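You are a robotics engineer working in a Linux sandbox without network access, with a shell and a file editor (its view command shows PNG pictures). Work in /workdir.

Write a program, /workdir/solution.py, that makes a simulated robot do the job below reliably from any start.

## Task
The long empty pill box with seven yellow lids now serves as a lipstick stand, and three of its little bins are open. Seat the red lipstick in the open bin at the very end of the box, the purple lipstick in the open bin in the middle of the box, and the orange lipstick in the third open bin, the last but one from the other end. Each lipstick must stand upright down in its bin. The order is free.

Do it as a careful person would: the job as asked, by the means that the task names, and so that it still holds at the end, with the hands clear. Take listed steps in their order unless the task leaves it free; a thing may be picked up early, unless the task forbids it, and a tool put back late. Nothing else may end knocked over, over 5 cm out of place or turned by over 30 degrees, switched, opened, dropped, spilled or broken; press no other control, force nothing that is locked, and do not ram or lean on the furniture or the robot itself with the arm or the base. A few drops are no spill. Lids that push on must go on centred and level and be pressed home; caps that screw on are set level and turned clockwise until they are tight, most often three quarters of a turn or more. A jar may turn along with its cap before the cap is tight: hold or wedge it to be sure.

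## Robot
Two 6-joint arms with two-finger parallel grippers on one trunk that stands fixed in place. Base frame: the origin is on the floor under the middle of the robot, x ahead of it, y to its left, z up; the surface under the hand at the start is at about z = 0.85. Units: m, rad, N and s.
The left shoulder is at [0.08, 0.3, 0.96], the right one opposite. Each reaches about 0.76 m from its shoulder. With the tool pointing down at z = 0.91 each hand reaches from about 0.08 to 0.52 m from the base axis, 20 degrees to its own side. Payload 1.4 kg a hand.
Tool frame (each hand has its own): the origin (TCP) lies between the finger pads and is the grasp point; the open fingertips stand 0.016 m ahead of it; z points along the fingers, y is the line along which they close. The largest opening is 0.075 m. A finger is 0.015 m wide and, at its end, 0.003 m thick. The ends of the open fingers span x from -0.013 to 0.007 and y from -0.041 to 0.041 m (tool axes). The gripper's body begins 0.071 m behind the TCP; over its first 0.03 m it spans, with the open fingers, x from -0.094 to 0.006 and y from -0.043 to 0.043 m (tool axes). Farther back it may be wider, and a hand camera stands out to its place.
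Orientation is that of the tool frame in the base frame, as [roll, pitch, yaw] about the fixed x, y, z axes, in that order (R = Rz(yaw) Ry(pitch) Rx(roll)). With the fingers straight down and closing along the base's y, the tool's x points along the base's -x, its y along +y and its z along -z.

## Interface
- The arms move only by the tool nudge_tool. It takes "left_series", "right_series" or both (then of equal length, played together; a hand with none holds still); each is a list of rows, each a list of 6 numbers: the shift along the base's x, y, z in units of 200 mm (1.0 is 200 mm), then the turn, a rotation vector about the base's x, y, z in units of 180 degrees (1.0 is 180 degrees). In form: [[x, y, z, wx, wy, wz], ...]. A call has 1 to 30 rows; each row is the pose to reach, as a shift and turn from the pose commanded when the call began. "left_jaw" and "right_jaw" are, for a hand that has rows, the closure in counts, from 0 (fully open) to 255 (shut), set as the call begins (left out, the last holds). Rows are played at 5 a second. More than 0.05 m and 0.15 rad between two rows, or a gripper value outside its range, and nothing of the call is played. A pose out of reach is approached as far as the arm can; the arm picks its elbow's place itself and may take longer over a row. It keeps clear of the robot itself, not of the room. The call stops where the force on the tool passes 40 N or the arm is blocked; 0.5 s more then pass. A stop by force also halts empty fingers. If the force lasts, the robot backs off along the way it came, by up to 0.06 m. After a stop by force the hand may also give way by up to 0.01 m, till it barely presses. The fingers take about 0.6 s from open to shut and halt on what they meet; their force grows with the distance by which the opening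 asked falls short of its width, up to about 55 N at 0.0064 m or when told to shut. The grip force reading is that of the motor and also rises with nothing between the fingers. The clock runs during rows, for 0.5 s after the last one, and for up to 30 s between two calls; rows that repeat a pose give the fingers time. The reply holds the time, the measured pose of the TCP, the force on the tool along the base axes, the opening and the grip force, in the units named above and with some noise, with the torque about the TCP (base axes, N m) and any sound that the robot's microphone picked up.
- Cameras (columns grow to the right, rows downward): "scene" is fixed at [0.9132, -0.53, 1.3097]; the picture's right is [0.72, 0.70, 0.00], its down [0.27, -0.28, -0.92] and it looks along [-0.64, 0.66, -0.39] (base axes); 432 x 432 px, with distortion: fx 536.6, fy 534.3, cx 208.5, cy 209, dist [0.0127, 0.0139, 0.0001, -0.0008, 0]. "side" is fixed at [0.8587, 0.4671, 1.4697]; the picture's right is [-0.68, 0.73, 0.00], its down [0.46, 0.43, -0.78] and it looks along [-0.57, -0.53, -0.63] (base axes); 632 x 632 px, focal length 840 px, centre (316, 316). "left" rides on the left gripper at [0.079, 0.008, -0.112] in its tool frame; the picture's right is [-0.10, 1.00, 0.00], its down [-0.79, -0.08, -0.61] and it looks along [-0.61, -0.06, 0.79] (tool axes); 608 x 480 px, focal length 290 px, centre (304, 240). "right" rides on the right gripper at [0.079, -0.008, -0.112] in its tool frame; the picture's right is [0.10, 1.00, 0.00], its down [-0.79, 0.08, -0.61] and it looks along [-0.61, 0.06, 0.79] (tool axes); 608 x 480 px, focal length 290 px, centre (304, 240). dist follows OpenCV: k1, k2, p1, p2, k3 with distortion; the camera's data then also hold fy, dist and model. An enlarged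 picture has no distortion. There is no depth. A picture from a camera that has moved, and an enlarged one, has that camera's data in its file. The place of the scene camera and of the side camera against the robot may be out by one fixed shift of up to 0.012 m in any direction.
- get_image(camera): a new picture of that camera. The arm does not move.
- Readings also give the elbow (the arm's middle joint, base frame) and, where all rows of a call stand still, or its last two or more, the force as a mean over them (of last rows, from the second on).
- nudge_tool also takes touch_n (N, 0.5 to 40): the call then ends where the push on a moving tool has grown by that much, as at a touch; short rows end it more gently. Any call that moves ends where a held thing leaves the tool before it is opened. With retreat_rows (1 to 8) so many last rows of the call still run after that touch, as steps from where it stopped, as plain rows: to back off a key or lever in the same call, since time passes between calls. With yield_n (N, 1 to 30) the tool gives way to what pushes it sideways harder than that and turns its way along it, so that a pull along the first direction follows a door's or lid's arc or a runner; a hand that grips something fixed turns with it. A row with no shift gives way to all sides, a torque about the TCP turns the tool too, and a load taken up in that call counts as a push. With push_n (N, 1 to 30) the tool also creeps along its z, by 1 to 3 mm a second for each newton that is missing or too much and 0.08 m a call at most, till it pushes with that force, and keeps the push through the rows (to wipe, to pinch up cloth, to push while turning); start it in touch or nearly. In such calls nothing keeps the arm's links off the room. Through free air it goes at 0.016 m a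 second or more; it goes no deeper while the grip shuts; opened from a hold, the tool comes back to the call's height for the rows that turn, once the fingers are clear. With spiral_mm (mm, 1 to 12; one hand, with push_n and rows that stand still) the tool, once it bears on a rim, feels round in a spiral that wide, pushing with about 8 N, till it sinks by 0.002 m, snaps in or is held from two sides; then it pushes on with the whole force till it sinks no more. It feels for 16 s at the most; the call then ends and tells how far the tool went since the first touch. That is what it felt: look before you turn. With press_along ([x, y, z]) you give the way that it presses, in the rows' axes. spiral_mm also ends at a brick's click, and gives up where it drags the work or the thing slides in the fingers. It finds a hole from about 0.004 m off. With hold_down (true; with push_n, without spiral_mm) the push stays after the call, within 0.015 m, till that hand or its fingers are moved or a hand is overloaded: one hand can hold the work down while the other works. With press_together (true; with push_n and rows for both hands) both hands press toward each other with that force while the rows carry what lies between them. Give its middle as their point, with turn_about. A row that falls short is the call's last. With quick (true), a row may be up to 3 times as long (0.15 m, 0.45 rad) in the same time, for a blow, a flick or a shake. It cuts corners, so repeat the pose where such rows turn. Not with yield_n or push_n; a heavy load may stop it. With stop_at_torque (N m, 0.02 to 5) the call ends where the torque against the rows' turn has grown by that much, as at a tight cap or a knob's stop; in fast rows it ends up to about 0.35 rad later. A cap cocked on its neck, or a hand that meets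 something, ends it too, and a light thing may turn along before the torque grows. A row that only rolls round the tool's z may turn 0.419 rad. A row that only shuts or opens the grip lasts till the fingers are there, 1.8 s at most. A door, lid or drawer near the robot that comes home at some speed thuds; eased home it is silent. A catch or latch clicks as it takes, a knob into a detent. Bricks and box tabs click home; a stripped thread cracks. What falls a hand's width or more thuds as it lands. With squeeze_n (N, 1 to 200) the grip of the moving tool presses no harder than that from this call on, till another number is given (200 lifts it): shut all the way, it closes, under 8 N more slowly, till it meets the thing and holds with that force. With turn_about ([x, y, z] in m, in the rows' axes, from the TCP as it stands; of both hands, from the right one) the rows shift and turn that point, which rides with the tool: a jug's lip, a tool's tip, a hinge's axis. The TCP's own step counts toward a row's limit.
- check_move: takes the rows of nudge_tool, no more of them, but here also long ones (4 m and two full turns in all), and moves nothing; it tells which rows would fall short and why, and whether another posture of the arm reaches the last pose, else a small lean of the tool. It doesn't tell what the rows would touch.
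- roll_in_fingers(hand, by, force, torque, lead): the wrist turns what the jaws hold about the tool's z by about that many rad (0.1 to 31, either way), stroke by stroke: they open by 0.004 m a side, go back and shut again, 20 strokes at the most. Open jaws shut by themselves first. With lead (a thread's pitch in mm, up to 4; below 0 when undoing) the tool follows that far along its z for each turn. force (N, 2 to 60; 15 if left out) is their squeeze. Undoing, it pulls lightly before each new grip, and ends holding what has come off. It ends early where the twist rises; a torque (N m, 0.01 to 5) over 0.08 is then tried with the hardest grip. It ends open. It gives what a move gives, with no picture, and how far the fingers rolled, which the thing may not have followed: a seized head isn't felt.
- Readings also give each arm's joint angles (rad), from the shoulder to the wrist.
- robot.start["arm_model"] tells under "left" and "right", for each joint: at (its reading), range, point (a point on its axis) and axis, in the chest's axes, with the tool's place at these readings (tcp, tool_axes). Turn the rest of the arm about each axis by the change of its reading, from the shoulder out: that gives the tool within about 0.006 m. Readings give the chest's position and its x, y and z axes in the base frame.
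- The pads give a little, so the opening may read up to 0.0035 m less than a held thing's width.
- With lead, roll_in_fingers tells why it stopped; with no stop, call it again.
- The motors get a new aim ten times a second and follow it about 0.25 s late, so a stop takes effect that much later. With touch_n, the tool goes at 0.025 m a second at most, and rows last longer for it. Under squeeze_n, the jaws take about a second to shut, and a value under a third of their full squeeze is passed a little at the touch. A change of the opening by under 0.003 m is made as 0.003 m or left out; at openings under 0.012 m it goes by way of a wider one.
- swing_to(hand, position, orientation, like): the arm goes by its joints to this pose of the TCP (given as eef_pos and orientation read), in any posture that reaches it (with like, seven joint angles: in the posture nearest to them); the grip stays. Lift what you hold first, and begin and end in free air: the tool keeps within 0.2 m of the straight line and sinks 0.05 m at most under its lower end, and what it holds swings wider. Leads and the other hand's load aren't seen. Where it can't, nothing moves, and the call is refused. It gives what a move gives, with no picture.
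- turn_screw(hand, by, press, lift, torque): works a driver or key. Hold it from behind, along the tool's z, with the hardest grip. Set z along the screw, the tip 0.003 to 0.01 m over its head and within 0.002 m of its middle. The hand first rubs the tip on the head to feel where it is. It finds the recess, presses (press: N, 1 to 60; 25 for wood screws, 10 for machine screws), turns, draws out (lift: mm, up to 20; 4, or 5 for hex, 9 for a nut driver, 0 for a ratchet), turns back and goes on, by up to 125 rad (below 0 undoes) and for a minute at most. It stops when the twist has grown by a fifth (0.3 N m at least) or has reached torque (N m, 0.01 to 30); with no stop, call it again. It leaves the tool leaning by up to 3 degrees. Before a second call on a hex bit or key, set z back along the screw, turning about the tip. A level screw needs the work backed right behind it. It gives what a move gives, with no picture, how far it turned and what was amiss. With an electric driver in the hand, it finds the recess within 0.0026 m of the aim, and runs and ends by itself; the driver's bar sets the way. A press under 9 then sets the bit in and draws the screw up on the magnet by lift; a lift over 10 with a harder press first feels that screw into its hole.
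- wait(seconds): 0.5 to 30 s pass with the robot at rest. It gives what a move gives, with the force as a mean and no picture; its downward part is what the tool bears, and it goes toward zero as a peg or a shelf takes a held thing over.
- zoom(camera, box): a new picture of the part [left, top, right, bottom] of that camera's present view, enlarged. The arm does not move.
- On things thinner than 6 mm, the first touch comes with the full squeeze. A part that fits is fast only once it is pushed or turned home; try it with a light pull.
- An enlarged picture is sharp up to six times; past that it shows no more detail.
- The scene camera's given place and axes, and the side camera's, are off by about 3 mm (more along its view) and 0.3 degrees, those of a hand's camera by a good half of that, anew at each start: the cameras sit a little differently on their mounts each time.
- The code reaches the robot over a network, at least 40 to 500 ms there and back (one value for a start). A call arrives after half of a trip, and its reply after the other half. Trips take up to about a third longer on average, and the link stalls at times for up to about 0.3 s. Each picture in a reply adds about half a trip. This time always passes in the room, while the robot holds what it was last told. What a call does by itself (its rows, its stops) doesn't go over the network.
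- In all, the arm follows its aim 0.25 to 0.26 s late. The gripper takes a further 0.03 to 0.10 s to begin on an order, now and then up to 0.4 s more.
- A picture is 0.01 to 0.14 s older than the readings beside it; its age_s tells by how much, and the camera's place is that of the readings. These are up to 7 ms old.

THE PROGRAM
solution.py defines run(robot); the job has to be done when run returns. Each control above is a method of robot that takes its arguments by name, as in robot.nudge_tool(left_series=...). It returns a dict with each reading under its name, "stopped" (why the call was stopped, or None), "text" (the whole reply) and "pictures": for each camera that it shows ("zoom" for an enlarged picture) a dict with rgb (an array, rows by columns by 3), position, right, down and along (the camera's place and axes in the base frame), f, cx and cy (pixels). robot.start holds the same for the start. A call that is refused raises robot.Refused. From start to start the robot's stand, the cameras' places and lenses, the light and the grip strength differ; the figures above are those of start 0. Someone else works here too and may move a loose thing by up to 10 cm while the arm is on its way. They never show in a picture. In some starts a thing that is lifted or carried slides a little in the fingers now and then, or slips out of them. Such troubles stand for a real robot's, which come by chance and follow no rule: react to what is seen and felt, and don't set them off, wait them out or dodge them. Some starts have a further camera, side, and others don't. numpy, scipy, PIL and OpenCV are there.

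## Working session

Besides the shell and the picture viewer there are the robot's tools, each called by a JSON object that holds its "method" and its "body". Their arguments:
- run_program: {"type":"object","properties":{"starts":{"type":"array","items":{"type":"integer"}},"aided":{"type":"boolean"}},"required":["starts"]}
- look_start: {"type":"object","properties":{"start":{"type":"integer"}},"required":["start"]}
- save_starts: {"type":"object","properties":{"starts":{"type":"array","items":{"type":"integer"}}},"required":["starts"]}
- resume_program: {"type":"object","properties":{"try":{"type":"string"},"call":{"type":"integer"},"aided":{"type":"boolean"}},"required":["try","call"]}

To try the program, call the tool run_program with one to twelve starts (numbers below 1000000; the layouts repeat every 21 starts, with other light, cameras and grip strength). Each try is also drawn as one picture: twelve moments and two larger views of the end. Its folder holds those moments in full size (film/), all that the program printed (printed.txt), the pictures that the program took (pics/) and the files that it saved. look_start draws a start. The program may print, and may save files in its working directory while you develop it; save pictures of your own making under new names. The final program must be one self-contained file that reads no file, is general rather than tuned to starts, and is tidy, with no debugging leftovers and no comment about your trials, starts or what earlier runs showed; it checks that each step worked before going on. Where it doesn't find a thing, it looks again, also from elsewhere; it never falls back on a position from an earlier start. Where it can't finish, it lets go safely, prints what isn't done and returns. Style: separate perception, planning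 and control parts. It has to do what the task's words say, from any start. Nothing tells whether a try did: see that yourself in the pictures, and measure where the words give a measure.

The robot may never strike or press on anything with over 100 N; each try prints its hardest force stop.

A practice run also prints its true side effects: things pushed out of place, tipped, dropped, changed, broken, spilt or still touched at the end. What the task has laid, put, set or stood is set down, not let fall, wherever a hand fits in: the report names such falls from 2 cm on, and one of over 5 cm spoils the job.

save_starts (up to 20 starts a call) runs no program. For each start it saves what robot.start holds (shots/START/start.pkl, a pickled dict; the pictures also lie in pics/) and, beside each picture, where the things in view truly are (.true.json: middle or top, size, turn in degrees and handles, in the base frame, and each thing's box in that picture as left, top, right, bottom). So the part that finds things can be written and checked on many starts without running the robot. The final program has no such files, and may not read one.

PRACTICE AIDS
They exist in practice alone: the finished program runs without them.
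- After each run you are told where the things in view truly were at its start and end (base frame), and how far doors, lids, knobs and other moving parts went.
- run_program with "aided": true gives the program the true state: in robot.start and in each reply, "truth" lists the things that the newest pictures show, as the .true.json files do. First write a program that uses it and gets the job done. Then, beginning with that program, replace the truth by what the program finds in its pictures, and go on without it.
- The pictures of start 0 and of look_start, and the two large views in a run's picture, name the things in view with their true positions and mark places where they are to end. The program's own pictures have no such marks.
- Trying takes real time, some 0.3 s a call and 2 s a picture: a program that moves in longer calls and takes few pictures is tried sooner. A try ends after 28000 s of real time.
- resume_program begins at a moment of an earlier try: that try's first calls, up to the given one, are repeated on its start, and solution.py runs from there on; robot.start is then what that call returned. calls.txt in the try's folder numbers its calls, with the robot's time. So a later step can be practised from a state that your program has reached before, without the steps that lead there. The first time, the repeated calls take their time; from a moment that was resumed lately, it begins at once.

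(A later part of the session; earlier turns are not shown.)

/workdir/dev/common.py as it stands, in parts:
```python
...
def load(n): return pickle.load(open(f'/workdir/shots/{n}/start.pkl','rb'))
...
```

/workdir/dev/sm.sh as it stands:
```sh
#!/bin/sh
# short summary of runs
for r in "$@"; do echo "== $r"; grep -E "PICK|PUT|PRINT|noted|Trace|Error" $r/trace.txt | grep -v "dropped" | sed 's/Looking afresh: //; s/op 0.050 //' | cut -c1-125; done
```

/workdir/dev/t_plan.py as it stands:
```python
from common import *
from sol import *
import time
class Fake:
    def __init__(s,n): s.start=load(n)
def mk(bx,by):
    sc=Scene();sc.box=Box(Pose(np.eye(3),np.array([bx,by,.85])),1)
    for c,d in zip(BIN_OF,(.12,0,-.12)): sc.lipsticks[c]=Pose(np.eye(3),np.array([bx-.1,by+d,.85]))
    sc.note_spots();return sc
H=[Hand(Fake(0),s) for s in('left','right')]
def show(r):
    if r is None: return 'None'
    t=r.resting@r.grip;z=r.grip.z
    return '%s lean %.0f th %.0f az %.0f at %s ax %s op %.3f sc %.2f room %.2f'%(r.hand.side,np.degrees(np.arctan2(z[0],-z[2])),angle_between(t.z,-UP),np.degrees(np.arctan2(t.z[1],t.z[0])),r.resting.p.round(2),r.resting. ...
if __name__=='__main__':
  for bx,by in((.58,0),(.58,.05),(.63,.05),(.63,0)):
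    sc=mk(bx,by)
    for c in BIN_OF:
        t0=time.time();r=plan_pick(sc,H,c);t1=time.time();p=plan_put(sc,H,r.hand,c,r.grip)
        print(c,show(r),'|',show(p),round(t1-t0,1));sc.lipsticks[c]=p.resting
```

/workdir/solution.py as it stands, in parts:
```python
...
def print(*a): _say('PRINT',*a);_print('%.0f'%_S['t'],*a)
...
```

{"method": "run_program", "body": {"starts": [51,52,53,54,55,56,57,58,59,60]}}

```text
start 51: the program ran to its end; ended at 171 s after 85 calls; force stops 0; side effects: none; picture: runs/013_start51/film.png
truly, at the start (base frame, m): red lipstick middle [0.48, 0.17, 0.882], turned -90.0 degrees; monday cell of the morning pill box top [0.58, 0.145, 0.853], turned -90.0 degrees; purple lipstick middle [0.48, 0.05, 0.882], turned -90.0 degrees; thursday cell of the morning pill box top [0.58, 0.05, 0.853], turned -90.0 degrees; orange lipstick middle [0.48, -0.07, 0.882], turned -90.0 degrees; saturday cell of the morning pill box top [0.58, -0.013, 0.853], turned -90.0 degrees; lipstick cap middle [0.48, 0.17, 0.899], turned -90.0 degrees; lipstick cap middle [0.48, -0.07, 0.899], turned -90.0 degrees; oils drawer middle [0.571, 0.364, 0.716], slid to 0.0 (shut 0.0, open 0.312); tuesday lid of the morning pill box middle [0.577, 0.114, 0.872], turned to -0.0 degrees (shut 0.0, open 115.0); monday lid of the morning pill box middle [0.611, 0.145, 0.892], turned to 115.0 degrees (shut 0.0, open 115.0); lipstick cap middle [0.48, 0.05, 0.899], turned -90.0 degrees; cuticle pusher middle [0.655, 0.348, 0.854], turned -86.0 degrees; wednesday lid of the morning pill box middle [0.577, 0.082, 0.872], turned to -0.0 degrees (shut 0.0, open 115.0); calcium tablet middle [0.658, -0.417, 0.857], turned -90.0 degrees; rechargeable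 battery middle [0.672, -0.209, 0.857], turned 80.0 degrees
truly, at the end (base frame, m): red lipstick middle [0.58, 0.145, 0.885], turned -80.0 degrees; monday cell of the morning pill box top [0.58, 0.145, 0.853], turned -90.0 degrees; purple lipstick middle [0.576, 0.051, 0.885], turned -79.0 degrees; thursday cell of the morning pill box top [0.58, 0.05, 0.853], turned -90.0 degrees; orange lipstick middle [0.579, -0.014, 0.885], turned -112.0 degrees; saturday cell of the morning pill box top [0.58, -0.013, 0.853], turned -90.0 degrees; lipstick cap middle [0.58, 0.145, 0.902], turned -80.0 degrees; monday lid of the morning pill box middle [0.611, 0.145, 0.892], turned to 115.0 degrees (shut 0.0, open 115.0); tuesday lid of the morning pill box middle [0.576, 0.113, 0.872], turned to -0.0 degrees (shut 0.0, open 115.0); wednesday lid of the morning pill box middle [0.576, 0.082, 0.872], turned to -0.0 degrees (shut 0.0, open 115.0); cuticle pusher middle [0.655, 0.348, 0.854], turned -86.0 degrees; lipstick cap middle [0.576, 0.051, 0.902], turned -79.0 degrees; rechargeable battery middle [0.672, -0.209, 0.857], turned 80.0 degrees; calcium tablet middle [0.658, -0.417, 0.857], turned -90.0 degrees; rechargeable battery middle [0.688, -0.241, 0.857], turned -70.0 degrees; vitamin tablet middle [0.658, -0.442, 0.857], turned -90.0 degrees
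truly, parts that move: oils drawer slides from 0 (shut) to 312 (open) mm: 0 at the start, 0 to 0 on the way, 0 at the end; tuesday lid of the morning pill box turns from 0 (shut) to 115 (open) degrees: -0 at the start, -0 to -0 on the way, -0 at the end; monday lid of the morning pill box turns from 0 (shut) to 115 (open) degrees: 115 at the start, 115 to 115 on the way, 115 at the end; wednesday lid of the morning pill box turns from 0 (shut) to 115 (open) degrees: -0 at the start, -0 to -0 on the way, -0 at the end; battery drawer slides from 0 (shut) to 312 (open) mm: 0 at the start, 0 to 0 on the way, 0 at the end; monday lid of the evening pill box turns from 0 (shut) to 115 (open) degrees: -0 at the start, -0 to -0 on the way, -0 at the end; thursday lid of the morning pill box turns from 0 (shut) to 115 (open) degrees: 115 at the start, 115 to 115 on the way, 115 at the end; friday lid of the morning pill box turns from 0 (shut) to 115 (open) degrees: -0 at the start, -0 to -0 on the way, -0 at the end
170 All three lipsticks stand in their bins.

start 52: the program ran to its end; ended at 165 s after 85 calls; force stops 0; side effects: none; picture: runs/013_start52/film.png
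truly, at the start (base frame, m): red lipstick middle [0.53, 0.12, 0.882], turned -90.0 degrees; monday cell of the morning pill box top [0.63, 0.095, 0.853], turned -90.0 degrees; purple lipstick middle [0.53, 0.0, 0.882], turned -90.0 degrees; thursday cell of the morning pill box top [0.63, 0.0, 0.853], turned -90.0 degrees; orange lipstick middle [0.53, -0.12, 0.882], turned -90.0 degrees; saturday cell of the morning pill box top [0.63, -0.063, 0.853], turned -90.0 degrees; lipstick cap middle [0.53, 0.12, 0.899], turned -90.0 degrees; lipstick cap middle [0.53, -0.12, 0.899], turned -90.0 degrees; oils drawer middle [0.621, 0.314, 0.716], slid to 0.0 (shut 0.0, open 0.312); cuticle pusher middle [0.705, 0.298, 0.854], turned -86.0 degrees; sunday lid of the morning pill box middle [0.627, -0.095, 0.872], turned to -0.0 degrees (shut 0.0, open 115.0); battery drawer middle [0.621, -0.164, 0.716], slid to 0.0 (shut 0.0, open 0.312); rechargeable battery middle [0.722, -0.259, 0.857], turned 80.0 degrees; lipstick cap middle [0.53, 0.0, 0.899], turned -90.0 degrees; tuesday lid of the morning pill box middle [0.627, 0.064, 0.872], turned to -0.0 degrees (shut 0.0, open 115.0); monday lid of the morning pill box middle [0.661, 0.095, 0.892], turned to 115.0 degrees (shut 0.0, open 115.0)
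truly, at the end (base frame, m): red lipstick middle [0.631, 0.096, 0.885], turned -81.0 degrees; monday cell of the morning pill box top [0.63, 0.095, 0.853], turned -90.0 degrees; purple lipstick middle [0.63, -0.001, 0.885], turned -80.0 degrees; thursday cell of the morning pill box top [0.63, 0.0, 0.853], turned -90.0 degrees; orange lipstick middle [0.63, -0.063, 0.885], turned -100.0 degrees; saturday cell of the morning pill box top [0.63, -0.063, 0.853], turned -90.0 degrees; lipstick cap middle [0.631, 0.096, 0.902], turned -81.0 degrees; sunday lid of the morning pill box middle [0.627, -0.095, 0.872], turned to -0.0 degrees (shut 0.0, open 115.0); lipstick cap middle [0.63, -0.063, 0.902], turned -100.0 degrees; cuticle pusher middle [0.705, 0.298, 0.854], turned -86.0 degrees; monday lid of the morning pill box middle [0.661, 0.095, 0.892], turned to 115.0 degrees (shut 0.0, open 115.0); rechargeable battery middle [0.722, -0.259, 0.857], turned 80.0 degrees; tuesday lid of the morning pill box middle [0.627, 0.064, 0.872], turned to -0.0 degrees (shut 0.0, open 115.0); saturday lid of the morning pill box middle [0.661, -0.063, 0.892], turned to 115.0 degrees (shut 0.0, open 115.0); rechargeable battery middle [0.722, -0.199, 0.857], turned -82.0 degrees; monday lid of the evening pill box middle [0.516, -0.605, 0.872], turned to -0.0 degrees (shut 0.0, open 115.0)
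truly, parts that move: oils drawer slides from 0 (shut) to 312 (open) mm: 0 at the start, 0 to 0 on the way, 0 at the end; sunday lid of the morning pill box turns from 0 (shut) to 115 (open) degrees: -0 at the start, -0 to -0 on the way, -0 at the end; battery drawer slides from 0 (shut) to 312 (open) mm: 0 at the start, 0 to 0 on the way, 0 at the end; tuesday lid of the morning pill box turns from 0 (shut) to 115 (open) degrees: -0 at the start, -0 to -0 on the way, -0 at the end; monday lid of the morning pill box turns from 0 (shut) to 115 (open) degrees: 115 at the start, 115 to 115 on the way, 115 at the end; saturday lid of the morning pill box turns from 0 (shut) to 115 (open) degrees: 115 at the start, 115 to 115 on the way, 115 at the end; monday lid of the evening pill box turns from 0 (shut) to 115 (open) degrees: -0 at the start, -0 to -0 on the way, -0 at the end; wednesday lid of the morning pill box turns from 0 (shut) to 115 (open) degrees: -0 at the start, -0 to -0 on the way, -0 at the end
165 All three lipsticks stand in their bins.

start 53: the program ran to its end; ended at 150 s after 82 calls; force stops 0; side effects: none; picture: runs/013_start53/film.png
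truly, at the start (base frame, m): red lipstick middle [0.48, 0.12, 0.882], turned -90.0 degrees; monday cell of the morning pill box top [0.58, 0.095, 0.853], turned -90.0 degrees; purple lipstick middle [0.48, 0.0, 0.882], turned -90.0 degrees; thursday cell of the morning pill box top [0.58, 0.0, 0.853], turned -90.0 degrees; orange lipstick middle [0.48, -0.12, 0.882], turned -90.0 degrees; saturday cell of the morning pill box top [0.58, -0.063, 0.853], turned -90.0 degrees; lipstick cap middle [0.48, 0.12, 0.899], turned -90.0 degrees; lipstick cap middle [0.48, -0.12, 0.899], turned -90.0 degrees; oils drawer middle [0.571, 0.314, 0.716], slid to 0.0 (shut 0.0, open 0.312); cuticle pusher middle [0.655, 0.298, 0.854], turned -86.0 degrees; sunday lid of the morning pill box middle [0.577, -0.095, 0.872], turned to -0.0 degrees (shut 0.0, open 115.0); rechargeable battery middle [0.672, -0.259, 0.857], turned 80.0 degrees; battery drawer middle [0.571, -0.164, 0.716], slid to 0.0 (shut 0.0, open 0.312); rechargeable battery middle [0.688, -0.291, 0.857], turned -70.0 degrees; rechargeable battery middle [0.672, -0.199, 0.857], turned -82.0 degrees; monday lid of the morning pill box middle [0.611, 0.095, 0.892], turned to 115.0 degrees (shut 0.0, open 115.0)
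truly, at the end (base frame, m): red lipstick middle [0.574, 0.097, 0.885], turned -80.0 degrees; monday cell of the morning pill box top [0.58, 0.095, 0.853], turned -90.0 degrees; purple lipstick middle [0.581, -0.001, 0.885], turned -110.0 degrees; thursday cell of the morning pill box top [0.58, 0.0, 0.853], turned -90.0 degrees; orange lipstick middle [0.58, -0.063, 0.885], turned -95.0 degrees; saturday cell of the morning pill box top [0.58, -0.063, 0.853], turned -90.0 degrees; lipstick cap middle [0.574, 0.097, 0.902], turned -80.0 degrees; sunday lid of the morning pill box middle [0.577, -0.095, 0.872], turned to -0.0 degrees (shut 0.0, open 115.0); cuticle pusher middle [0.655, 0.298, 0.854], turned -86.0 degrees; lipstick cap middle [0.58, -0.063, 0.902], turned -95.0 degrees; monday lid of the morning pill box middle [0.611, 0.095, 0.892], turned to 115.0 degrees (shut 0.0, open 115.0); rechargeable battery middle [0.672, -0.259, 0.857], turned 80.0 degrees; tuesday lid of the morning pill box middle [0.576, 0.063, 0.872], turned to -0.0 degrees (shut 0.0, open 115.0); rechargeable battery middle [0.672, -0.199, 0.857], turned -82.0 degrees; saturday lid of the morning pill box middle [0.611, -0.063, 0.892], turned to 115.0 degrees (shut 0.0, open 115.0); rechargeable battery middle [0.688, -0.291, 0.857], turned -70.0 degrees
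truly, parts that move: oils drawer slides from 0 (shut) to 312 (open) mm: 0 at the start, 0 to 0 on the way, 0 at the end; sunday lid of the morning pill box turns from 0 (shut) to 115 (open) degrees: -0 at the start, -0 to -0 on the way, -0 at the end; battery drawer slides from 0 (shut) to 312 (open) mm: 0 at the start, 0 to 0 on the way, 0 at the end; monday lid of the morning pill box turns from 0 (shut) to 115 (open) degrees: 115 at the start, 115 to 115 on the way, 115 at the end; saturday lid of the morning pill box turns from 0 (shut) to 115 (open) degrees: 115 at the start, 115 to 115 on the way, 115 at the end; tuesday lid of the morning pill box turns from 0 (shut) to 115 (open) degrees: -0 at the start, -0 to -0 on the way, -0 at the end; wednesday lid of the morning pill box turns from 0 (shut) to 115 (open) degrees: -0 at the start, -0 to -0 on the way, -0 at the end; thursday lid of the morning pill box turns from 0 (shut) to 115 (open) degrees: 115 at the start, 115 to 115 on the way, 115 at the end
150 All three lipsticks stand in their bins.

start 54: the program ran to its end; ended at 203 s after 97 calls; force stops 0; side effects: none; picture: runs/013_start54/film.png
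truly, at the start (base frame, m): red lipstick middle [0.48, 0.17, 0.882], turned -90.0 degrees; monday cell of the morning pill box top [0.58, 0.145, 0.853], turned -90.0 degrees; purple lipstick middle [0.48, 0.05, 0.882], turned -90.0 degrees; thursday cell of the morning pill box top [0.58, 0.05, 0.853], turned -90.0 degrees; orange lipstick middle [0.48, -0.07, 0.882], turned -90.0 degrees; saturday cell of the morning pill box top [0.58, -0.013, 0.853], turned -90.0 degrees; lipstick cap middle [0.48, 0.17, 0.899], turned -90.0 degrees; lipstick cap middle [0.48, -0.07, 0.899], turned -90.0 degrees; oils drawer middle [0.571, 0.364, 0.716], slid to 0.0 (shut 0.0, open 0.312); tuesday lid of the morning pill box middle [0.577, 0.114, 0.872], turned to -0.0 degrees (shut 0.0, open 115.0); monday lid of the evening pill box middle [0.466, -0.555, 0.872], turned to -0.0 degrees (shut 0.0, open 115.0); monday lid of the morning pill box middle [0.611, 0.145, 0.892], turned to 115.0 degrees (shut 0.0, open 115.0); lipstick cap middle [0.48, 0.05, 0.899], turned -90.0 degrees; cuticle pusher middle [0.655, 0.348, 0.854], turned -86.0 degrees; wednesday lid of the morning pill box middle [0.577, 0.082, 0.872], turned to -0.0 degrees (shut 0.0, open 115.0); calcium tablet middle [0.658, -0.417, 0.857], turned -90.0 degrees
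truly, at the end (base frame, m): red lipstick middle [0.582, 0.145, 0.885], turned -15.0 degrees; monday cell of the morning pill box top [0.58, 0.145, 0.853], turned -90.0 degrees; purple lipstick middle [0.576, 0.051, 0.885], turned -69.0 degrees; thursday cell of the morning pill box top [0.58, 0.05, 0.853], turned -90.0 degrees; orange lipstick middle [0.578, -0.013, 0.885], turned -103.0 degrees; saturday cell of the morning pill box top [0.58, -0.013, 0.853], turned -90.0 degrees; lipstick cap middle [0.582, 0.145, 0.902], turned -15.0 degrees; monday lid of the morning pill box middle [0.611, 0.145, 0.892], turned to 115.0 degrees (shut 0.0, open 115.0); tuesday lid of the morning pill box middle [0.577, 0.114, 0.872], turned to -0.0 degrees (shut 0.0, open 115.0); cuticle pusher middle [0.655, 0.348, 0.854], turned -86.0 degrees; wednesday lid of the morning pill box middle [0.577, 0.082, 0.872], turned to -0.0 degrees (shut 0.0, open 115.0); lipstick cap middle [0.576, 0.051, 0.902], turned -69.0 degrees; monday lid of the evening pill box middle [0.466, -0.555, 0.872], turned to -0.0 degrees (shut 0.0, open 115.0); rechargeable battery middle [0.672, -0.209, 0.857], turned 80.0 degrees; sunday lid of the morning pill box middle [0.577, -0.045, 0.872], turned to -0.0 degrees (shut 0.0, open 115.0); rechargeable battery middle [0.688, -0.241, 0.857], turned -70.0 degrees
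truly, parts that move: oils drawer slides from 0 (shut) to 312 (open) mm: 0 at the start, 0 to 0 on the way, 0 at the end; tuesday lid of the morning pill box turns from 0 (shut) to 115 (open) degrees: -0 at the start, -0 to -0 on the way, -0 at the end; monday lid of the evening pill box turns from 0 (shut) to 115 (open) degrees: -0 at the start, -0 to -0 on the way, -0 at the end; monday lid of the morning pill box turns from 0 (shut) to 115 (open) degrees: 115 at the start, 115 to 115 on the way, 115 at the end; wednesday lid of the morning pill box turns from 0 (shut) to 115 (open) degrees: -0 at the start, -0 to -0 on the way, -0 at the end; tuesday lid of the evening pill box turns from 0 (shut) to 115 (open) degrees: -0 at the start, -0 to -0 on the way, -0 at the end; sunday lid of the morning pill box turns from 0 (shut) to 115 (open) degrees: -0 at the start, -0 to -0 on the way, -0 at the end; thursday lid of the morning pill box turns from 0 (shut) to 115 (open) degrees: 115 at the start, 115 to 115 on the way, 115 at the end
38 Looking afresh: stopped in row 8 (left hand): the held thing left the tool; the commanded pose is now the measured one.
203 All three lipsticks stand in their bins.

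start 55: the program ran to its end; ended at 155 s after 86 calls; force stops 0; side effects: none; picture: runs/013_start55/film.png
truly, at the start (base frame, m): red lipstick middle [0.53, 0.12, 0.882], turned -90.0 degrees; monday cell of the morning pill box top [0.63, 0.095, 0.853], turned -90.0 degrees; purple lipstick middle [0.53, 0.0, 0.882], turned -90.0 degrees; thursday cell of the morning pill box top [0.63, 0.0, 0.853], turned -90.0 degrees; orange lipstick middle [0.53, -0.12, 0.882], turned -90.0 degrees; saturday cell of the morning pill box top [0.63, -0.063, 0.853], turned -90.0 degrees; lipstick cap middle [0.53, 0.12, 0.899], turned -90.0 degrees; lipstick cap middle [0.53, -0.12, 0.899], turned -90.0 degrees; oils drawer middle [0.621, 0.314, 0.716], slid to 0.0 (shut 0.0, open 0.312); cuticle pusher middle [0.705, 0.298, 0.854], turned -86.0 degrees; sunday lid of the morning pill box middle [0.627, -0.095, 0.872], turned to -0.0 degrees (shut 0.0, open 115.0); battery drawer middle [0.621, -0.164, 0.716], slid to 0.0 (shut 0.0, open 0.312); monday lid of the evening pill box middle [0.516, -0.605, 0.872], turned to -0.0 degrees (shut 0.0, open 115.0); lipstick cap middle [0.53, 0.0, 0.899], turned -90.0 degrees; rechargeable battery middle [0.722, -0.259, 0.857], turned 80.0 degrees; tuesday lid of the morning pill box middle [0.627, 0.064, 0.872], turned to -0.0 degrees (shut 0.0, open 115.0)
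truly, at the end (base frame, m): red lipstick middle [0.631, 0.095, 0.885], turned -79.0 degrees; monday cell of the morning pill box top [0.63, 0.095, 0.853], turned -90.0 degrees; purple lipstick middle [0.629, 0.0, 0.885], turned -102.0 degrees; thursday cell of the morning pill box top [0.63, 0.0, 0.853], turned -90.0 degrees; orange lipstick middle [0.632, -0.064, 0.885], turned -103.0 degrees; saturday cell of the morning pill box top [0.63, -0.063, 0.853], turned -90.0 degrees; lipstick cap middle [0.631, 0.095, 0.902], turned -79.0 degrees; sunday lid of the morning pill box middle [0.626, -0.095, 0.872], turned to -0.0 degrees (shut 0.0, open 115.0); monday lid of the morning pill box middle [0.661, 0.095, 0.892], turned to 115.0 degrees (shut 0.0, open 115.0); lipstick cap middle [0.632, -0.064, 0.902], turned -103.0 degrees; cuticle pusher middle [0.705, 0.298, 0.854], turned -86.0 degrees; tuesday lid of the morning pill box middle [0.627, 0.064, 0.872], turned to -0.0 degrees (shut 0.0, open 115.0); rechargeable battery middle [0.722, -0.259, 0.857], turned 80.0 degrees; monday lid of the evening pill box middle [0.516, -0.605, 0.872], turned to -0.0 degrees (shut 0.0, open 115.0); saturday lid of the morning pill box middle [0.661, -0.063, 0.892], turned to 115.0 degrees (shut 0.0, open 115.0); wednesday lid of the morning pill box middle [0.627, 0.032, 0.872], turned to -0.0 degrees (shut 0.0, open 115.0)
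truly, parts that move: oils drawer slides from 0 (shut) to 312 (open) mm: 0 at the start, 0 to 0 on the way, 0 at the end; sunday lid of the morning pill box turns from 0 (shut) to 115 (open) degrees: -0 at the start, -0 to -0 on the way, -0 at the end; battery drawer slides from 0 (shut) to 312 (open) mm: 0 at the start, 0 to 0 on the way, 0 at the end; monday lid of the evening pill box turns from 0 (shut) to 115 (open) degrees: -0 at the start, -0 to -0 on the way, -0 at the end; tuesday lid of the morning pill box turns from 0 (shut) to 115 (open) degrees: -0 at the start, -0 to -0 on the way, -0 at the end; monday lid of the morning pill box turns from 0 (shut) to 115 (open) degrees: 115 at the start, 115 to 115 on the way, 115 at the end; saturday lid of the morning pill box turns from 0 (shut) to 115 (open) degrees: 115 at the start, 115 to 115 on the way, 115 at the end; wednesday lid of the morning pill box turns from 0 (shut) to 115 (open) degrees: -0 at the start, -0 to -0 on the way, -0 at the end
155 All three lipsticks stand in their bins.

start 56: the program ran to its end; ended at 154 s after 82 calls; force stops 0; side effects: none; picture: runs/013_start56/film.png
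truly, at the start (base frame, m): red lipstick middle [0.48, 0.12, 0.882], turned -90.0 degrees; monday cell of the morning pill box top [0.58, 0.095, 0.853], turned -90.0 degrees; purple lipstick middle [0.48, 0.0, 0.882], turned -90.0 degrees; thursday cell of the morning pill box top [0.58, 0.0, 0.853], turned -90.0 degrees; orange lipstick middle [0.48, -0.12, 0.882], turned -90.0 degrees; saturday cell of the morning pill box top [0.58, -0.063, 0.853], turned -90.0 degrees; lipstick cap middle [0.48, 0.12, 0.899], turned -90.0 degrees; lipstick cap middle [0.48, -0.12, 0.899], turned -90.0 degrees; oils drawer middle [0.571, 0.314, 0.716], slid to 0.0 (shut 0.0, open 0.312); cuticle pusher middle [0.655, 0.298, 0.854], turned -86.0 degrees; sunday lid of the morning pill box middle [0.577, -0.095, 0.872], turned to -0.0 degrees (shut 0.0, open 115.0); battery drawer middle [0.571, -0.164, 0.716], slid to 0.0 (shut 0.0, open 0.312); monday lid of the morning pill box middle [0.611, 0.095, 0.892], turned to 115.0 degrees (shut 0.0, open 115.0); tuesday lid of the morning pill box middle [0.577, 0.064, 0.872], turned to -0.0 degrees (shut 0.0, open 115.0); monday lid of the evening pill box middle [0.466, -0.605, 0.872], turned to -0.0 degrees (shut 0.0, open 115.0); lipstick cap middle [0.48, 0.0, 0.899], turned -90.0 degrees
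truly, at the end (base frame, m): red lipstick middle [0.578, 0.096, 0.885], turned -80.0 degrees; monday cell of the morning pill box top [0.58, 0.095, 0.853], turned -90.0 degrees; purple lipstick middle [0.58, 0.0, 0.885], turned -113.0 degrees; thursday cell of the morning pill box top [0.58, 0.0, 0.853], turned -90.0 degrees; orange lipstick middle [0.578, -0.064, 0.885], turned -108.0 degrees; saturday cell of the morning pill box top [0.58, -0.063, 0.853], turned -90.0 degrees; lipstick cap middle [0.578, 0.096, 0.902], turned -80.0 degrees; sunday lid of the morning pill box middle [0.577, -0.095, 0.872], turned to -0.0 degrees (shut 0.0, open 115.0); lipstick cap middle [0.578, -0.064, 0.902], turned -108.0 degrees; cuticle pusher middle [0.655, 0.298, 0.854], turned -86.0 degrees; monday lid of the morning pill box middle [0.611, 0.095, 0.892], turned to 115.0 degrees (shut 0.0, open 115.0); rechargeable battery middle [0.672, -0.259, 0.857], turned 80.0 degrees; tuesday lid of the morning pill box middle [0.577, 0.064, 0.872], turned to -0.0 degrees (shut 0.0, open 115.0); rechargeable battery middle [0.672, -0.199, 0.857], turned -82.0 degrees; rechargeable battery middle [0.688, -0.291, 0.857], turned -70.0 degrees; saturday lid of the morning pill box middle [0.611, -0.063, 0.892], turned to 115.0 degrees (shut 0.0, open 115.0)
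truly, parts that move: oils drawer slides from 0 (shut) to 312 (open) mm: 0 at the start, 0 to 0 on the way, 0 at the end; sunday lid of the morning pill box turns from 0 (shut) to 115 (open) degrees: -0 at the start, -0 to -0 on the way, -0 at the end; battery drawer slides from 0 (shut) to 312 (open) mm: 0 at the start, 0 to 0 on the way, 0 at the end; monday lid of the morning pill box turns from 0 (shut) to 115 (open) degrees: 115 at the start, 115 to 115 on the way, 115 at the end; tuesday lid of the morning pill box turns from 0 (shut) to 115 (open) degrees: -0 at the start, -0 to -0 on the way, -0 at the end; monday lid of the evening pill box turns from 0 (shut) to 115 (open) degrees: -0 at the start, -0 to -0 on the way, -0 at the end; saturday lid of the morning pill box turns from 0 (shut) to 115 (open) degrees: 115 at the start, 115 to 115 on the way, 115 at the end; friday lid of the morning pill box turns from 0 (shut) to 115 (open) degrees: -0 at the start, -0 to -0 on the way, -0 at the end
154 All three lipsticks stand in their bins.

start 57: the program ran to its end; ended at 176 s after 78 calls; force stops 0; side effects: none; picture: runs/013_start57/film.png
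truly, at the start (base frame, m): red lipstick middle [0.53, 0.12, 0.882], turned -90.0 degrees; monday cell of the morning pill box top [0.63, 0.095, 0.853], turned -90.0 degrees; purple lipstick middle [0.53, 0.0, 0.882], turned -90.0 degrees; thursday cell of the morning pill box top [0.63, 0.0, 0.853], turned -90.0 degrees; orange lipstick middle [0.53, -0.12, 0.882], turned -90.0 degrees; saturday cell of the morning pill box top [0.63, -0.063, 0.853], turned -90.0 degrees; lipstick cap middle [0.53, 0.12, 0.899], turned -90.0 degrees; lipstick cap middle [0.53, -0.12, 0.899], turned -90.0 degrees; oils drawer middle [0.621, 0.314, 0.716], slid to 0.0 (shut 0.0, open 0.312); sunday lid of the morning pill box middle [0.627, -0.095, 0.872], turned to -0.0 degrees (shut 0.0, open 115.0); cuticle pusher middle [0.705, 0.298, 0.854], turned -86.0 degrees; battery drawer middle [0.621, -0.164, 0.716], slid to 0.0 (shut 0.0, open 0.312); lipstick cap middle [0.53, 0.0, 0.899], turned -90.0 degrees; tuesday lid of the morning pill box middle [0.627, 0.064, 0.872], turned to -0.0 degrees (shut 0.0, open 115.0); rechargeable battery middle [0.722, -0.259, 0.857], turned 80.0 degrees; monday lid of the evening pill box middle [0.516, -0.605, 0.872], turned to -0.0 degrees (shut 0.0, open 115.0)
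truly, at the end (base frame, m): red lipstick middle [0.631, 0.094, 0.885], turned -81.0 degrees; monday cell of the morning pill box top [0.63, 0.095, 0.853], turned -90.0 degrees; purple lipstick middle [0.633, 0.0, 0.885], turned -81.0 degrees; thursday cell of the morning pill box top [0.63, 0.0, 0.853], turned -90.0 degrees; orange lipstick middle [0.631, -0.064, 0.885], turned -101.0 degrees; saturday cell of the morning pill box top [0.63, -0.063, 0.853], turned -90.0 degrees; lipstick cap middle [0.631, 0.094, 0.902], turned -81.0 degrees; sunday lid of the morning pill box middle [0.627, -0.095, 0.872], turned to -0.0 degrees (shut 0.0, open 115.0); lipstick cap middle [0.631, -0.064, 0.902], turned -101.0 degrees; monday lid of the morning pill box middle [0.661, 0.095, 0.892], turned to 115.0 degrees (shut 0.0, open 115.0); cuticle pusher middle [0.705, 0.298, 0.854], turned -86.0 degrees; tuesday lid of the morning pill box middle [0.627, 0.064, 0.872], turned to -0.0 degrees (shut 0.0, open 115.0); rechargeable battery middle [0.722, -0.259, 0.857], turned 80.0 degrees; saturday lid of the morning pill box middle [0.661, -0.063, 0.892], turned to 115.0 degrees (shut 0.0, open 115.0); monday lid of the evening pill box middle [0.516, -0.605, 0.872], turned to -0.0 degrees (shut 0.0, open 115.0); rechargeable battery middle [0.722, -0.199, 0.857], turned -82.0 degrees
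truly, parts that move: oils drawer slides from 0 (shut) to 312 (open) mm: 0 at the start, 0 to 0 on the way, 0 at the end; sunday lid of the morning pill box turns from 0 (shut) to 115 (open) degrees: -0 at the start, -0 to -0 on the way, -0 at the end; battery drawer slides from 0 (shut) to 312 (open) mm: 0 at the start, 0 to 0 on the way, 0 at the end; tuesday lid of the morning pill box turns from 0 (shut) to 115 (open) degrees: -0 at the start, -0 to -0 on the way, -0 at the end; monday lid of the evening pill box turns from 0 (shut) to 115 (open) degrees: -0 at the start, -0 to -0 on the way, -0 at the end; monday lid of the morning pill box turns from 0 (shut) to 115 (open) degrees: 115 at the start, 115 to 115 on the way, 115 at the end; saturday lid of the morning pill box turns from 0 (shut) to 115 (open) degrees: 115 at the start, 115 to 115 on the way, 115 at the end; wednesday lid of the morning pill box turns from 0 (shut) to 115 (open) degrees: -0 at the start, -0 to -0 on the way, -0 at the end
176 All three lipsticks stand in their bins.

start 58: the program ran to its end; ended at 169 s after 85 calls; force stops 0; side effects: none; picture: runs/013_start58/film.png
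truly, at the start (base frame, m): red lipstick middle [0.48, 0.12, 0.882], turned -90.0 degrees; monday cell of the morning pill box top [0.58, 0.095, 0.853], turned -90.0 degrees; purple lipstick middle [0.48, 0.0, 0.882], turned -90.0 degrees; thursday cell of the morning pill box top [0.58, 0.0, 0.853], turned -90.0 degrees; orange lipstick middle [0.48, -0.12, 0.882], turned -90.0 degrees; saturday cell of the morning pill box top [0.58, -0.063, 0.853], turned -90.0 degrees; lipstick cap middle [0.48, 0.12, 0.899], turned -90.0 degrees; lipstick cap middle [0.48, -0.12, 0.899], turned -90.0 degrees; oils drawer middle [0.571, 0.314, 0.716], slid to 0.0 (shut 0.0, open 0.312); sunday lid of the morning pill box middle [0.577, -0.095, 0.872], turned to -0.0 degrees (shut 0.0, open 115.0); battery drawer middle [0.571, -0.164, 0.716], slid to 0.0 (shut 0.0, open 0.312); rechargeable battery middle [0.672, -0.259, 0.857], turned 80.0 degrees; rechargeable battery middle [0.688, -0.291, 0.857], turned -70.0 degrees; rechargeable battery middle [0.672, -0.199, 0.857], turned -82.0 degrees; monday lid of the morning pill box middle [0.611, 0.095, 0.892], turned to 115.0 degrees (shut 0.0, open 115.0); tuesday lid of the morning pill box middle [0.577, 0.064, 0.872], turned to -0.0 degrees (shut 0.0, open 115.0)
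truly, at the end (base frame, m): red lipstick middle [0.579, 0.094, 0.885], turned -90.0 degrees; monday cell of the morning pill box top [0.58, 0.095, 0.853], turned -90.0 degrees; purple lipstick middle [0.582, -0.001, 0.885], turned -110.0 degrees; thursday cell of the morning pill box top [0.58, 0.0, 0.853], turned -90.0 degrees; orange lipstick middle [0.58, -0.062, 0.885], turned -99.0 degrees; saturday cell of the morning pill box top [0.58, -0.063, 0.853], turned -90.0 degrees; lipstick cap middle [0.579, 0.094, 0.902], turned -90.0 degrees; sunday lid of the morning pill box middle [0.577, -0.095, 0.872], turned to -0.0 degrees (shut 0.0, open 115.0); cuticle pusher middle [0.655, 0.298, 0.854], turned -86.0 degrees; lipstick cap middle [0.58, -0.062, 0.902], turned -99.0 degrees; monday lid of the morning pill box middle [0.611, 0.095, 0.892], turned to 115.0 degrees (shut 0.0, open 115.0); rechargeable battery middle [0.672, -0.259, 0.857], turned 80.0 degrees; saturday lid of the morning pill box middle [0.611, -0.063, 0.892], turned to 115.0 degrees (shut 0.0, open 115.0); tuesday lid of the morning pill box middle [0.577, 0.064, 0.872], turned to -0.0 degrees (shut 0.0, open 115.0); rechargeable battery middle [0.672, -0.199, 0.857], turned -82.0 degrees; rechargeable battery middle [0.688, -0.291, 0.857], turned -70.0 degrees
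truly, parts that move: oils drawer slides from 0 (shut) to 312 (open) mm: 0 at the start, 0 to 0 on the way, 0 at the end; sunday lid of the morning pill box turns from 0 (shut) to 115 (open) degrees: -0 at the start, -0 to -0 on the way, -0 at the end; battery drawer slides from 0 (shut) to 312 (open) mm: 0 at the start, 0 to 0 on the way, 0 at the end; monday lid of the morning pill box turns from 0 (shut) to 115 (open) degrees: 115 at the start, 115 to 115 on the way, 115 at the end; tuesday lid of the morning pill box turns from 0 (shut) to 115 (open) degrees: -0 at the start, -0 to -0 on the way, -0 at the end; saturday lid of the morning pill box turns from 0 (shut) to 115 (open) degrees: 115 at the start, 115 to 115 on the way, 115 at the end; wednesday lid of the morning pill box turns from 0 (shut) to 115 (open) degrees: -0 at the start, -0 to -0 on the way, -0 at the end; thursday lid of the morning pill box turns from 0 (shut) to 115 (open) degrees: 115 at the start, 115 to 115 on the way, 115 at the end
169 All three lipsticks stand in their bins.

start 59: the program ran to its end; ended at 226 s after 96 calls; force stops 0; side effects: none; picture: runs/013_start59/film.png
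truly, at the start (base frame, m): red lipstick middle [0.53, 0.12, 0.882], turned -90.0 degrees; monday cell of the morning pill box top [0.63, 0.095, 0.853], turned -90.0 degrees; purple lipstick middle [0.53, 0.0, 0.882], turned -90.0 degrees; thursday cell of the morning pill box top [0.63, 0.0, 0.853], turned -90.0 degrees; orange lipstick middle [0.53, -0.12, 0.882], turned -90.0 degrees; saturday cell of the morning pill box top [0.63, -0.063, 0.853], turned -90.0 degrees; lipstick cap middle [0.53, -0.12, 0.899], turned -90.0 degrees; lipstick cap middle [0.53, 0.12, 0.899], turned -90.0 degrees; oils drawer middle [0.621, 0.314, 0.716], slid to 0.0 (shut 0.0, open 0.312); sunday lid of the morning pill box middle [0.627, -0.095, 0.872], turned to -0.0 degrees (shut 0.0, open 115.0); cuticle pusher middle [0.705, 0.298, 0.854], turned -86.0 degrees; battery drawer middle [0.621, -0.164, 0.716], slid to 0.0 (shut 0.0, open 0.312); lipstick cap middle [0.53, 0.0, 0.899], turned -90.0 degrees; rechargeable battery middle [0.722, -0.259, 0.857], turned 80.0 degrees; tuesday lid of the morning pill box middle [0.627, 0.064, 0.872], turned to -0.0 degrees (shut 0.0, open 115.0); monday lid of the evening pill box middle [0.516, -0.605, 0.872], turned to -0.0 degrees (shut 0.0, open 115.0)
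truly, at the end (base frame, m): red lipstick middle [0.626, 0.096, 0.885], turned -73.0 degrees; monday cell of the morning pill box top [0.63, 0.095, 0.853], turned -90.0 degrees; purple lipstick middle [0.628, 0.0, 0.885], turned -77.0 degrees; thursday cell of the morning pill box top [0.63, 0.0, 0.853], turned -90.0 degrees; orange lipstick middle [0.628, -0.06, 0.885], turned -112.0 degrees; saturday cell of the morning pill box top [0.63, -0.063, 0.853], turned -90.0 degrees; lipstick cap middle [0.626, 0.096, 0.902], turned -73.0 degrees; sunday lid of the morning pill box middle [0.627, -0.095, 0.872], turned to -0.0 degrees (shut 0.0, open 115.0); lipstick cap middle [0.628, -0.06, 0.902], turned -112.0 degrees; cuticle pusher middle [0.705, 0.298, 0.854], turned -86.0 degrees; monday lid of the morning pill box middle [0.661, 0.095, 0.892], turned to 115.0 degrees (shut 0.0, open 115.0); rechargeable battery middle [0.722, -0.259, 0.857], turned 80.0 degrees; tuesday lid of the morning pill box middle [0.627, 0.064, 0.872], turned to -0.0 degrees (shut 0.0, open 115.0); saturday lid of the morning pill box middle [0.661, -0.063, 0.892], turned to 115.0 degrees (shut 0.0, open 115.0); rechargeable battery middle [0.722, -0.199, 0.857], turned -82.0 degrees; rechargeable battery middle [0.738, -0.291, 0.857], turned -70.0 degrees
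truly, parts that move: oils drawer slides from 0 (shut) to 312 (open) mm: 0 at the start, 0 to 0 on the way, 0 at the end; sunday lid of the morning pill box turns from 0 (shut) to 115 (open) degrees: -0 at the start, -0 to -0 on the way, -0 at the end; battery drawer slides from 0 (shut) to 312 (open) mm: 0 at the start, 0 to 0 on the way, 0 at the end; tuesday lid of the morning pill box turns from 0 (shut) to 115 (open) degrees: -0 at the start, -0 to -0 on the way, -0 at the end; monday lid of the evening pill box turns from 0 (shut) to 115 (open) degrees: -0 at the start, -0 to -0 on the way, -0 at the end; monday lid of the morning pill box turns from 0 (shut) to 115 (open) degrees: 115 at the start, 115 to 115 on the way, 115 at the end; saturday lid of the morning pill box turns from 0 (shut) to 115 (open) degrees: 115 at the start, 115 to 115 on the way, 115 at the end; wednesday lid of the morning pill box turns from 0 (shut) to 115 (open) degrees: -0 at the start, -0 to -0 on the way, -0 at the end
84 Looking afresh: stopped in row 8 (left hand): the held thing left the tool; the commanded pose is now the measured one.
225 All three lipsticks stand in their bins.

start 60: the program ran to its end; ended at 168 s after 79 calls; force stops 0; side effects: none; picture: runs/013_start60/film.png
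truly, at the start (base frame, m): red lipstick middle [0.48, 0.12, 0.882], turned -90.0 degrees; monday cell of the morning pill box top [0.58, 0.095, 0.853], turned -90.0 degrees; purple lipstick middle [0.48, 0.0, 0.882], turned -90.0 degrees; thursday cell of the morning pill box top [0.58, 0.0, 0.853], turned -90.0 degrees; orange lipstick middle [0.48, -0.12, 0.882], turned -90.0 degrees; saturday cell of the morning pill box top [0.58, -0.063, 0.853], turned -90.0 degrees; lipstick cap middle [0.48, 0.12, 0.899], turned -90.0 degrees; lipstick cap middle [0.48, -0.12, 0.899], turned -90.0 degrees; cuticle pusher middle [0.655, 0.298, 0.854], turned -86.0 degrees; sunday lid of the morning pill box middle [0.577, -0.095, 0.872], turned to -0.0 degrees (shut 0.0, open 115.0); battery drawer middle [0.571, -0.164, 0.716], slid to 0.0 (shut 0.0, open 0.312); monday lid of the morning pill box middle [0.611, 0.095, 0.892], turned to 115.0 degrees (shut 0.0, open 115.0); tuesday lid of the morning pill box middle [0.577, 0.064, 0.872], turned to -0.0 degrees (shut 0.0, open 115.0); tongue cleaner middle [0.7, 0.322, 0.854], turned -78.0 degrees; lipstick cap middle [0.48, 0.0, 0.899], turned -90.0 degrees; saturday lid of the morning pill box middle [0.611, -0.063, 0.892], turned to 115.0 degrees (shut 0.0, open 115.0)
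truly, at the end (base frame, m): red lipstick middle [0.578, 0.096, 0.885], turned -80.0 degrees; monday cell of the morning pill box top [0.58, 0.095, 0.853], turned -90.0 degrees; purple lipstick middle [0.581, 0.001, 0.885], turned -111.0 degrees; thursday cell of the morning pill box top [0.58, 0.0, 0.853], turned -90.0 degrees; orange lipstick middle [0.58, -0.064, 0.885], turned -101.0 degrees; saturday cell of the morning pill box top [0.58, -0.063, 0.853], turned -90.0 degrees; lipstick cap middle [0.578, 0.096, 0.902], turned -80.0 degrees; cuticle pusher middle [0.655, 0.298, 0.854], turned -86.0 degrees; sunday lid of the morning pill box middle [0.576, -0.095, 0.872], turned to -0.0 degrees (shut 0.0, open 115.0); lipstick cap middle [0.58, -0.064, 0.902], turned -101.0 degrees; monday lid of the morning pill box middle [0.611, 0.095, 0.892], turned to 115.0 degrees (shut 0.0, open 115.0); rechargeable battery middle [0.672, -0.259, 0.857], turned 80.0 degrees; tuesday lid of the morning pill box middle [0.576, 0.063, 0.872], turned to -0.0 degrees (shut 0.0, open 115.0); rechargeable battery middle [0.672, -0.199, 0.857], turned -82.0 degrees; saturday lid of the morning pill box middle [0.611, -0.063, 0.892], turned to 115.0 degrees (shut 0.0, open 115.0); rechargeable battery middle [0.688, -0.291, 0.857], turned -70.0 degrees
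truly, parts that move: sunday lid of the morning pill box turns from 0 (shut) to 115 (open) degrees: -0 at the start, -0 to -0 on the way, -0 at the end; battery drawer slides from 0 (shut) to 312 (open) mm: 0 at the start, 0 to 0 on the way, 0 at the end; monday lid of the morning pill box turns from 0 (shut) to 115 (open) degrees: 115 at the start, 115 to 115 on the way, 115 at the end; tuesday lid of the morning pill box turns from 0 (shut) to 115 (open) degrees: -0 at the start, -0 to -0 on the way, -0 at the end; saturday lid of the morning pill box turns from 0 (shut) to 115 (open) degrees: 115 at the start, 115 to 115 on the way, 115 at the end; friday lid of the morning pill box turns from 0 (shut) to 115 (open) degrees: -0 at the start, -0 to -0 on the way, -0 at the end; wednesday lid of the morning pill box turns from 0 (shut) to 115 (open) degrees: -0 at the start, -0 to -0 on the way, -0 at the end; thursday lid of the morning pill box turns from 0 (shut) to 115 (open) degrees: 115 at the start, 115 to 115 on the way, 115 at the end
168 All three lipsticks stand in their bins.
```

```bash
cd /workdir; cp dev/sol.py solution.py; cp dev/sol.py dev/sol_v13.py; dev/sm.sh runs/013_start54 runs/013_start59; for s in 51 52 53 54 55 56 57 58 59 60; do python - <<E
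import pickle
s,L=pickle.load(open('/workdir/runs/013_start$s/log.pkl','rb'))
print($s,list(s['pictures']))
E
done
```

```text
== runs/013_start54
  11.7 #6   noted red [473.9 161.1 850.0] [-0.0 0.0 1.0]
  11.7 #6   noted purple [475.0 40.6 850.0] [-0.0 0.0 1.0]
  11.7 #6   noted orange [476.3 -79.9 850.0] [0.0 0.0 1.0]
  11.7 #6 PICK red left lean 45 th 45 az -10 at [473.9 161.1 850.0] ax [-0.0 0.0 1.0] sc 3.49
  34.2 #16 PUT red left lean 45 th 45 az -0 at [575.5 135.4 853.0] ax [0.0 -0.0 1.0] sc 3.48
  37.5 #17 PRINT stopped in row 8 (left hand): the held thing left the tool; the commanded pose is now the measured one.
  43.0 #23   noted red [509.2 149.5 860.4] [-1.0 -0.3 -0.0]
  43.0 #23   noted purple [475.6 41.2 850.0] [-0.0 0.0 1.0]
  43.0 #23   noted orange [477.0 -79.3 850.0] [0.0 0.0 1.0]
  43.0 #23 PICK purple left lean 45 th 45 az -20 at [475.6 41.2 850.0] ax [-0.0 0.0 1.0] sc 3.47
  66.6 #35 PUT purple left lean 45 th 45 az 1 at [575.1 41.6 853.0] ax [0.0 -0.0 1.0] sc 3.46
  82.5 #45 PICK orange right lean 50 th 50 az 20 at [474.8 -78.1 850.0] ax [-0.0 -0.0 1.0] sc 3.47
 108.0 #56 PUT orange right lean 44 th 44 az 11 at [578.4 -19.7 853.0] ax [0.0 0.0 1.0] sc 2.64
 125.8 #66 PICK red left lean -45 th 45 az 17 at [507.5 149.9 860.4] ax [-1.0 -0.3 -0.0] sc 3.21
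 151.3 #77 PUT red left lean -45 th 45 az -80 at [574.5 137.2 853.0] ax [-0.0 0.0 1.0] op 0.034 sc 0.80
 203.0 #97 PRINT All three lipsticks stand in their bins.
== runs/013_start59
  11.9 #6   noted red [525.7 119.5 850.0] [-0.0 -0.0 1.0]
  11.9 #6   noted purple [525.6 -1.3 850.0] [-0.0 -0.0 1.0]
  11.9 #6   noted orange [525.1 -121.9 850.0] [0.0 -0.0 1.0]
  11.9 #6 PICK red left lean 45 th 45 az -10 at [525.7 119.5 850.0] ax [-0.0 -0.0 1.0] sc 3.49
  40.5 #16 PUT red left lean 46 th 46 az -1 at [627.3 89.1 853.0] ax [0.0 0.0 1.0] sc 3.41
  59.5 #25 PICK purple left lean 55 th 55 az -20 at [532.7 -12.6 850.0] ax [0.0 0.0 1.0] sc 3.45
  83.5 #34 PRINT stopped in row 8 (left hand): the held thing left the tool; the commanded pose is now the measured one.
  91.2 #40   noted purple [531.5 0.3 850.0] [-0.0 -0.0 1.0]
  91.2 #40   noted orange [525.0 -121.7 850.0] [0.0 0.0 1.0]
  91.2 #40 PICK orange right lean 50 th 50 az 10 at [525.0 -121.7 850.0] ax [0.0 0.0 1.0] sc 3.48
 119.5 #50 PUT orange right lean 49 th 49 az -1 at [620.2 -59.5 853.0] ax [-0.0 -0.0 1.0] sc 2.93
 150.7 #67 PICK purple left lean 55 th 55 az -20 at [526.7 6.8 850.0] ax [0.0 -0.0 1.0] sc 3.45
 181.0 #78 PUT purple left lean 55 th 55 az -10 at [627.4 -5.7 853.0] ax [-0.0 0.0 1.0] sc 3.06
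 225.4 #96 PRINT All three lipsticks stand in their bins.
51 ['scene', 'right', 'left', 'side']
52 ['scene', 'right', 'left', 'side']
53 ['scene', 'right', 'left', 'side']
54 ['scene', 'right', 'left', 'side']
55 ['scene', 'right', 'left', 'side']
56 ['scene', 'right', 'left', 'side']
57 ['scene', 'right', 'left', 'side']
58 ['scene', 'right', 'left', 'side']
59 ['scene', 'right', 'left', 'side']
60 ['scene', 'right', 'left', 'side']
```

View /workdir/runs/013_start59/film.png

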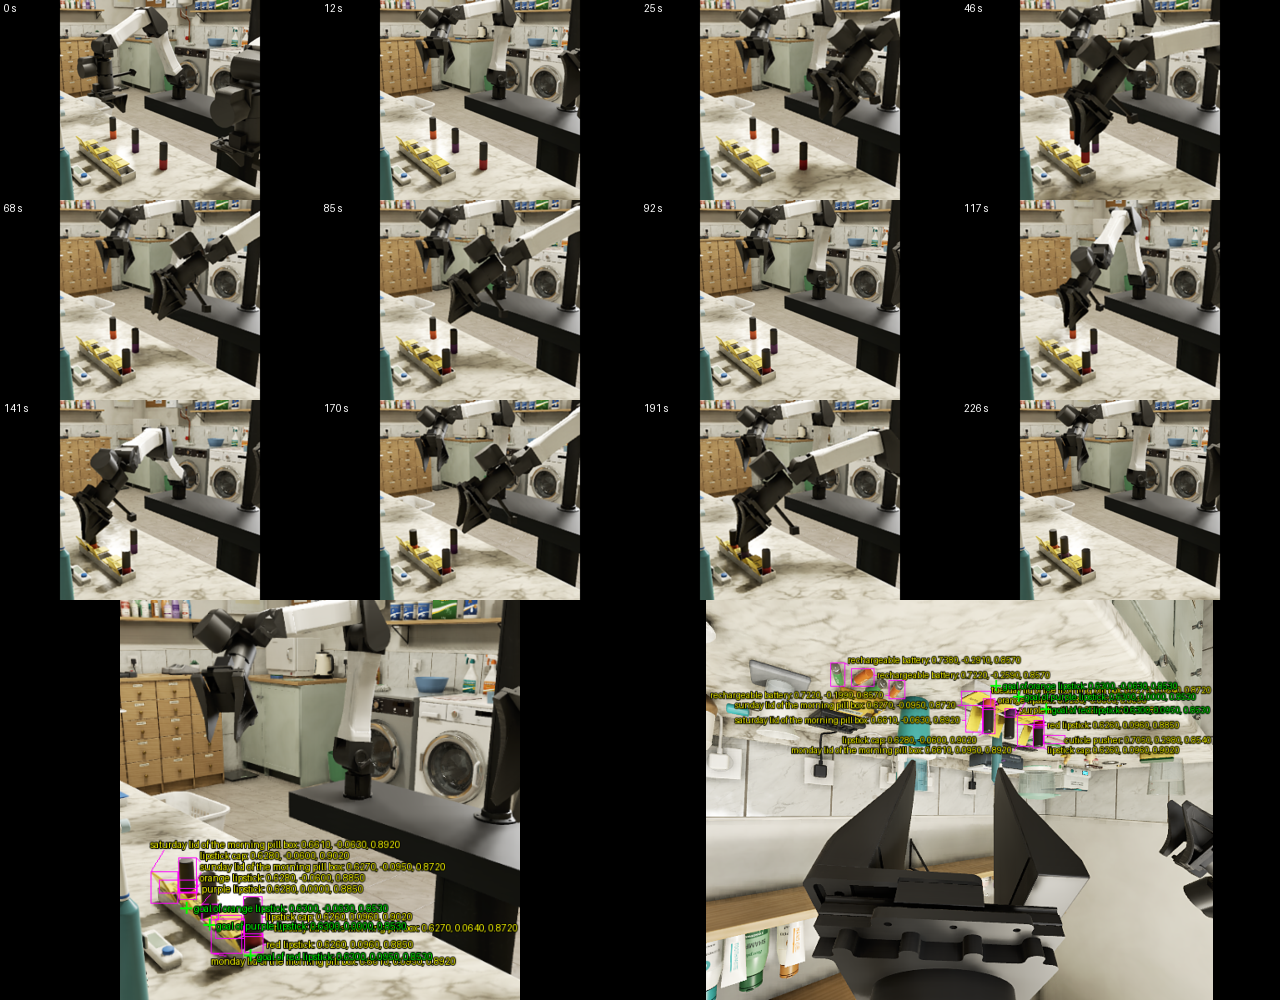

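```bash
cd /workdir/dev; time OMP_NUM_THREADS=1 OPENBLAS_NUM_THREADS=1 timeout 570 python t_plan3.py
```

```text
112 13
0.58 r0 wall               NONE 1s
0.58 p1 wall               NONE 1s
0.58 o2 wall               NONE 1s
0.58 p2 wall               NONE 1s
0.63 r0 wall               NONE 1s
0.63 r0 lean on wall       NONE 2s
0.63 p1 wall               NONE 1s
0.63 o2 lids y             NONE 1s
0.63 o2 wall               NONE 1s
0.63 o2 lying -59 hd -2    NONE 1s
0.63 o2 lying -61 hd 26    NONE 1s
0.63 p2 wall               NONE 1s
0.63 p2 lying -54 hd 39    NONE 1s
real	2m30.209s
user	4m53.158s
sys	0m3.295s
```

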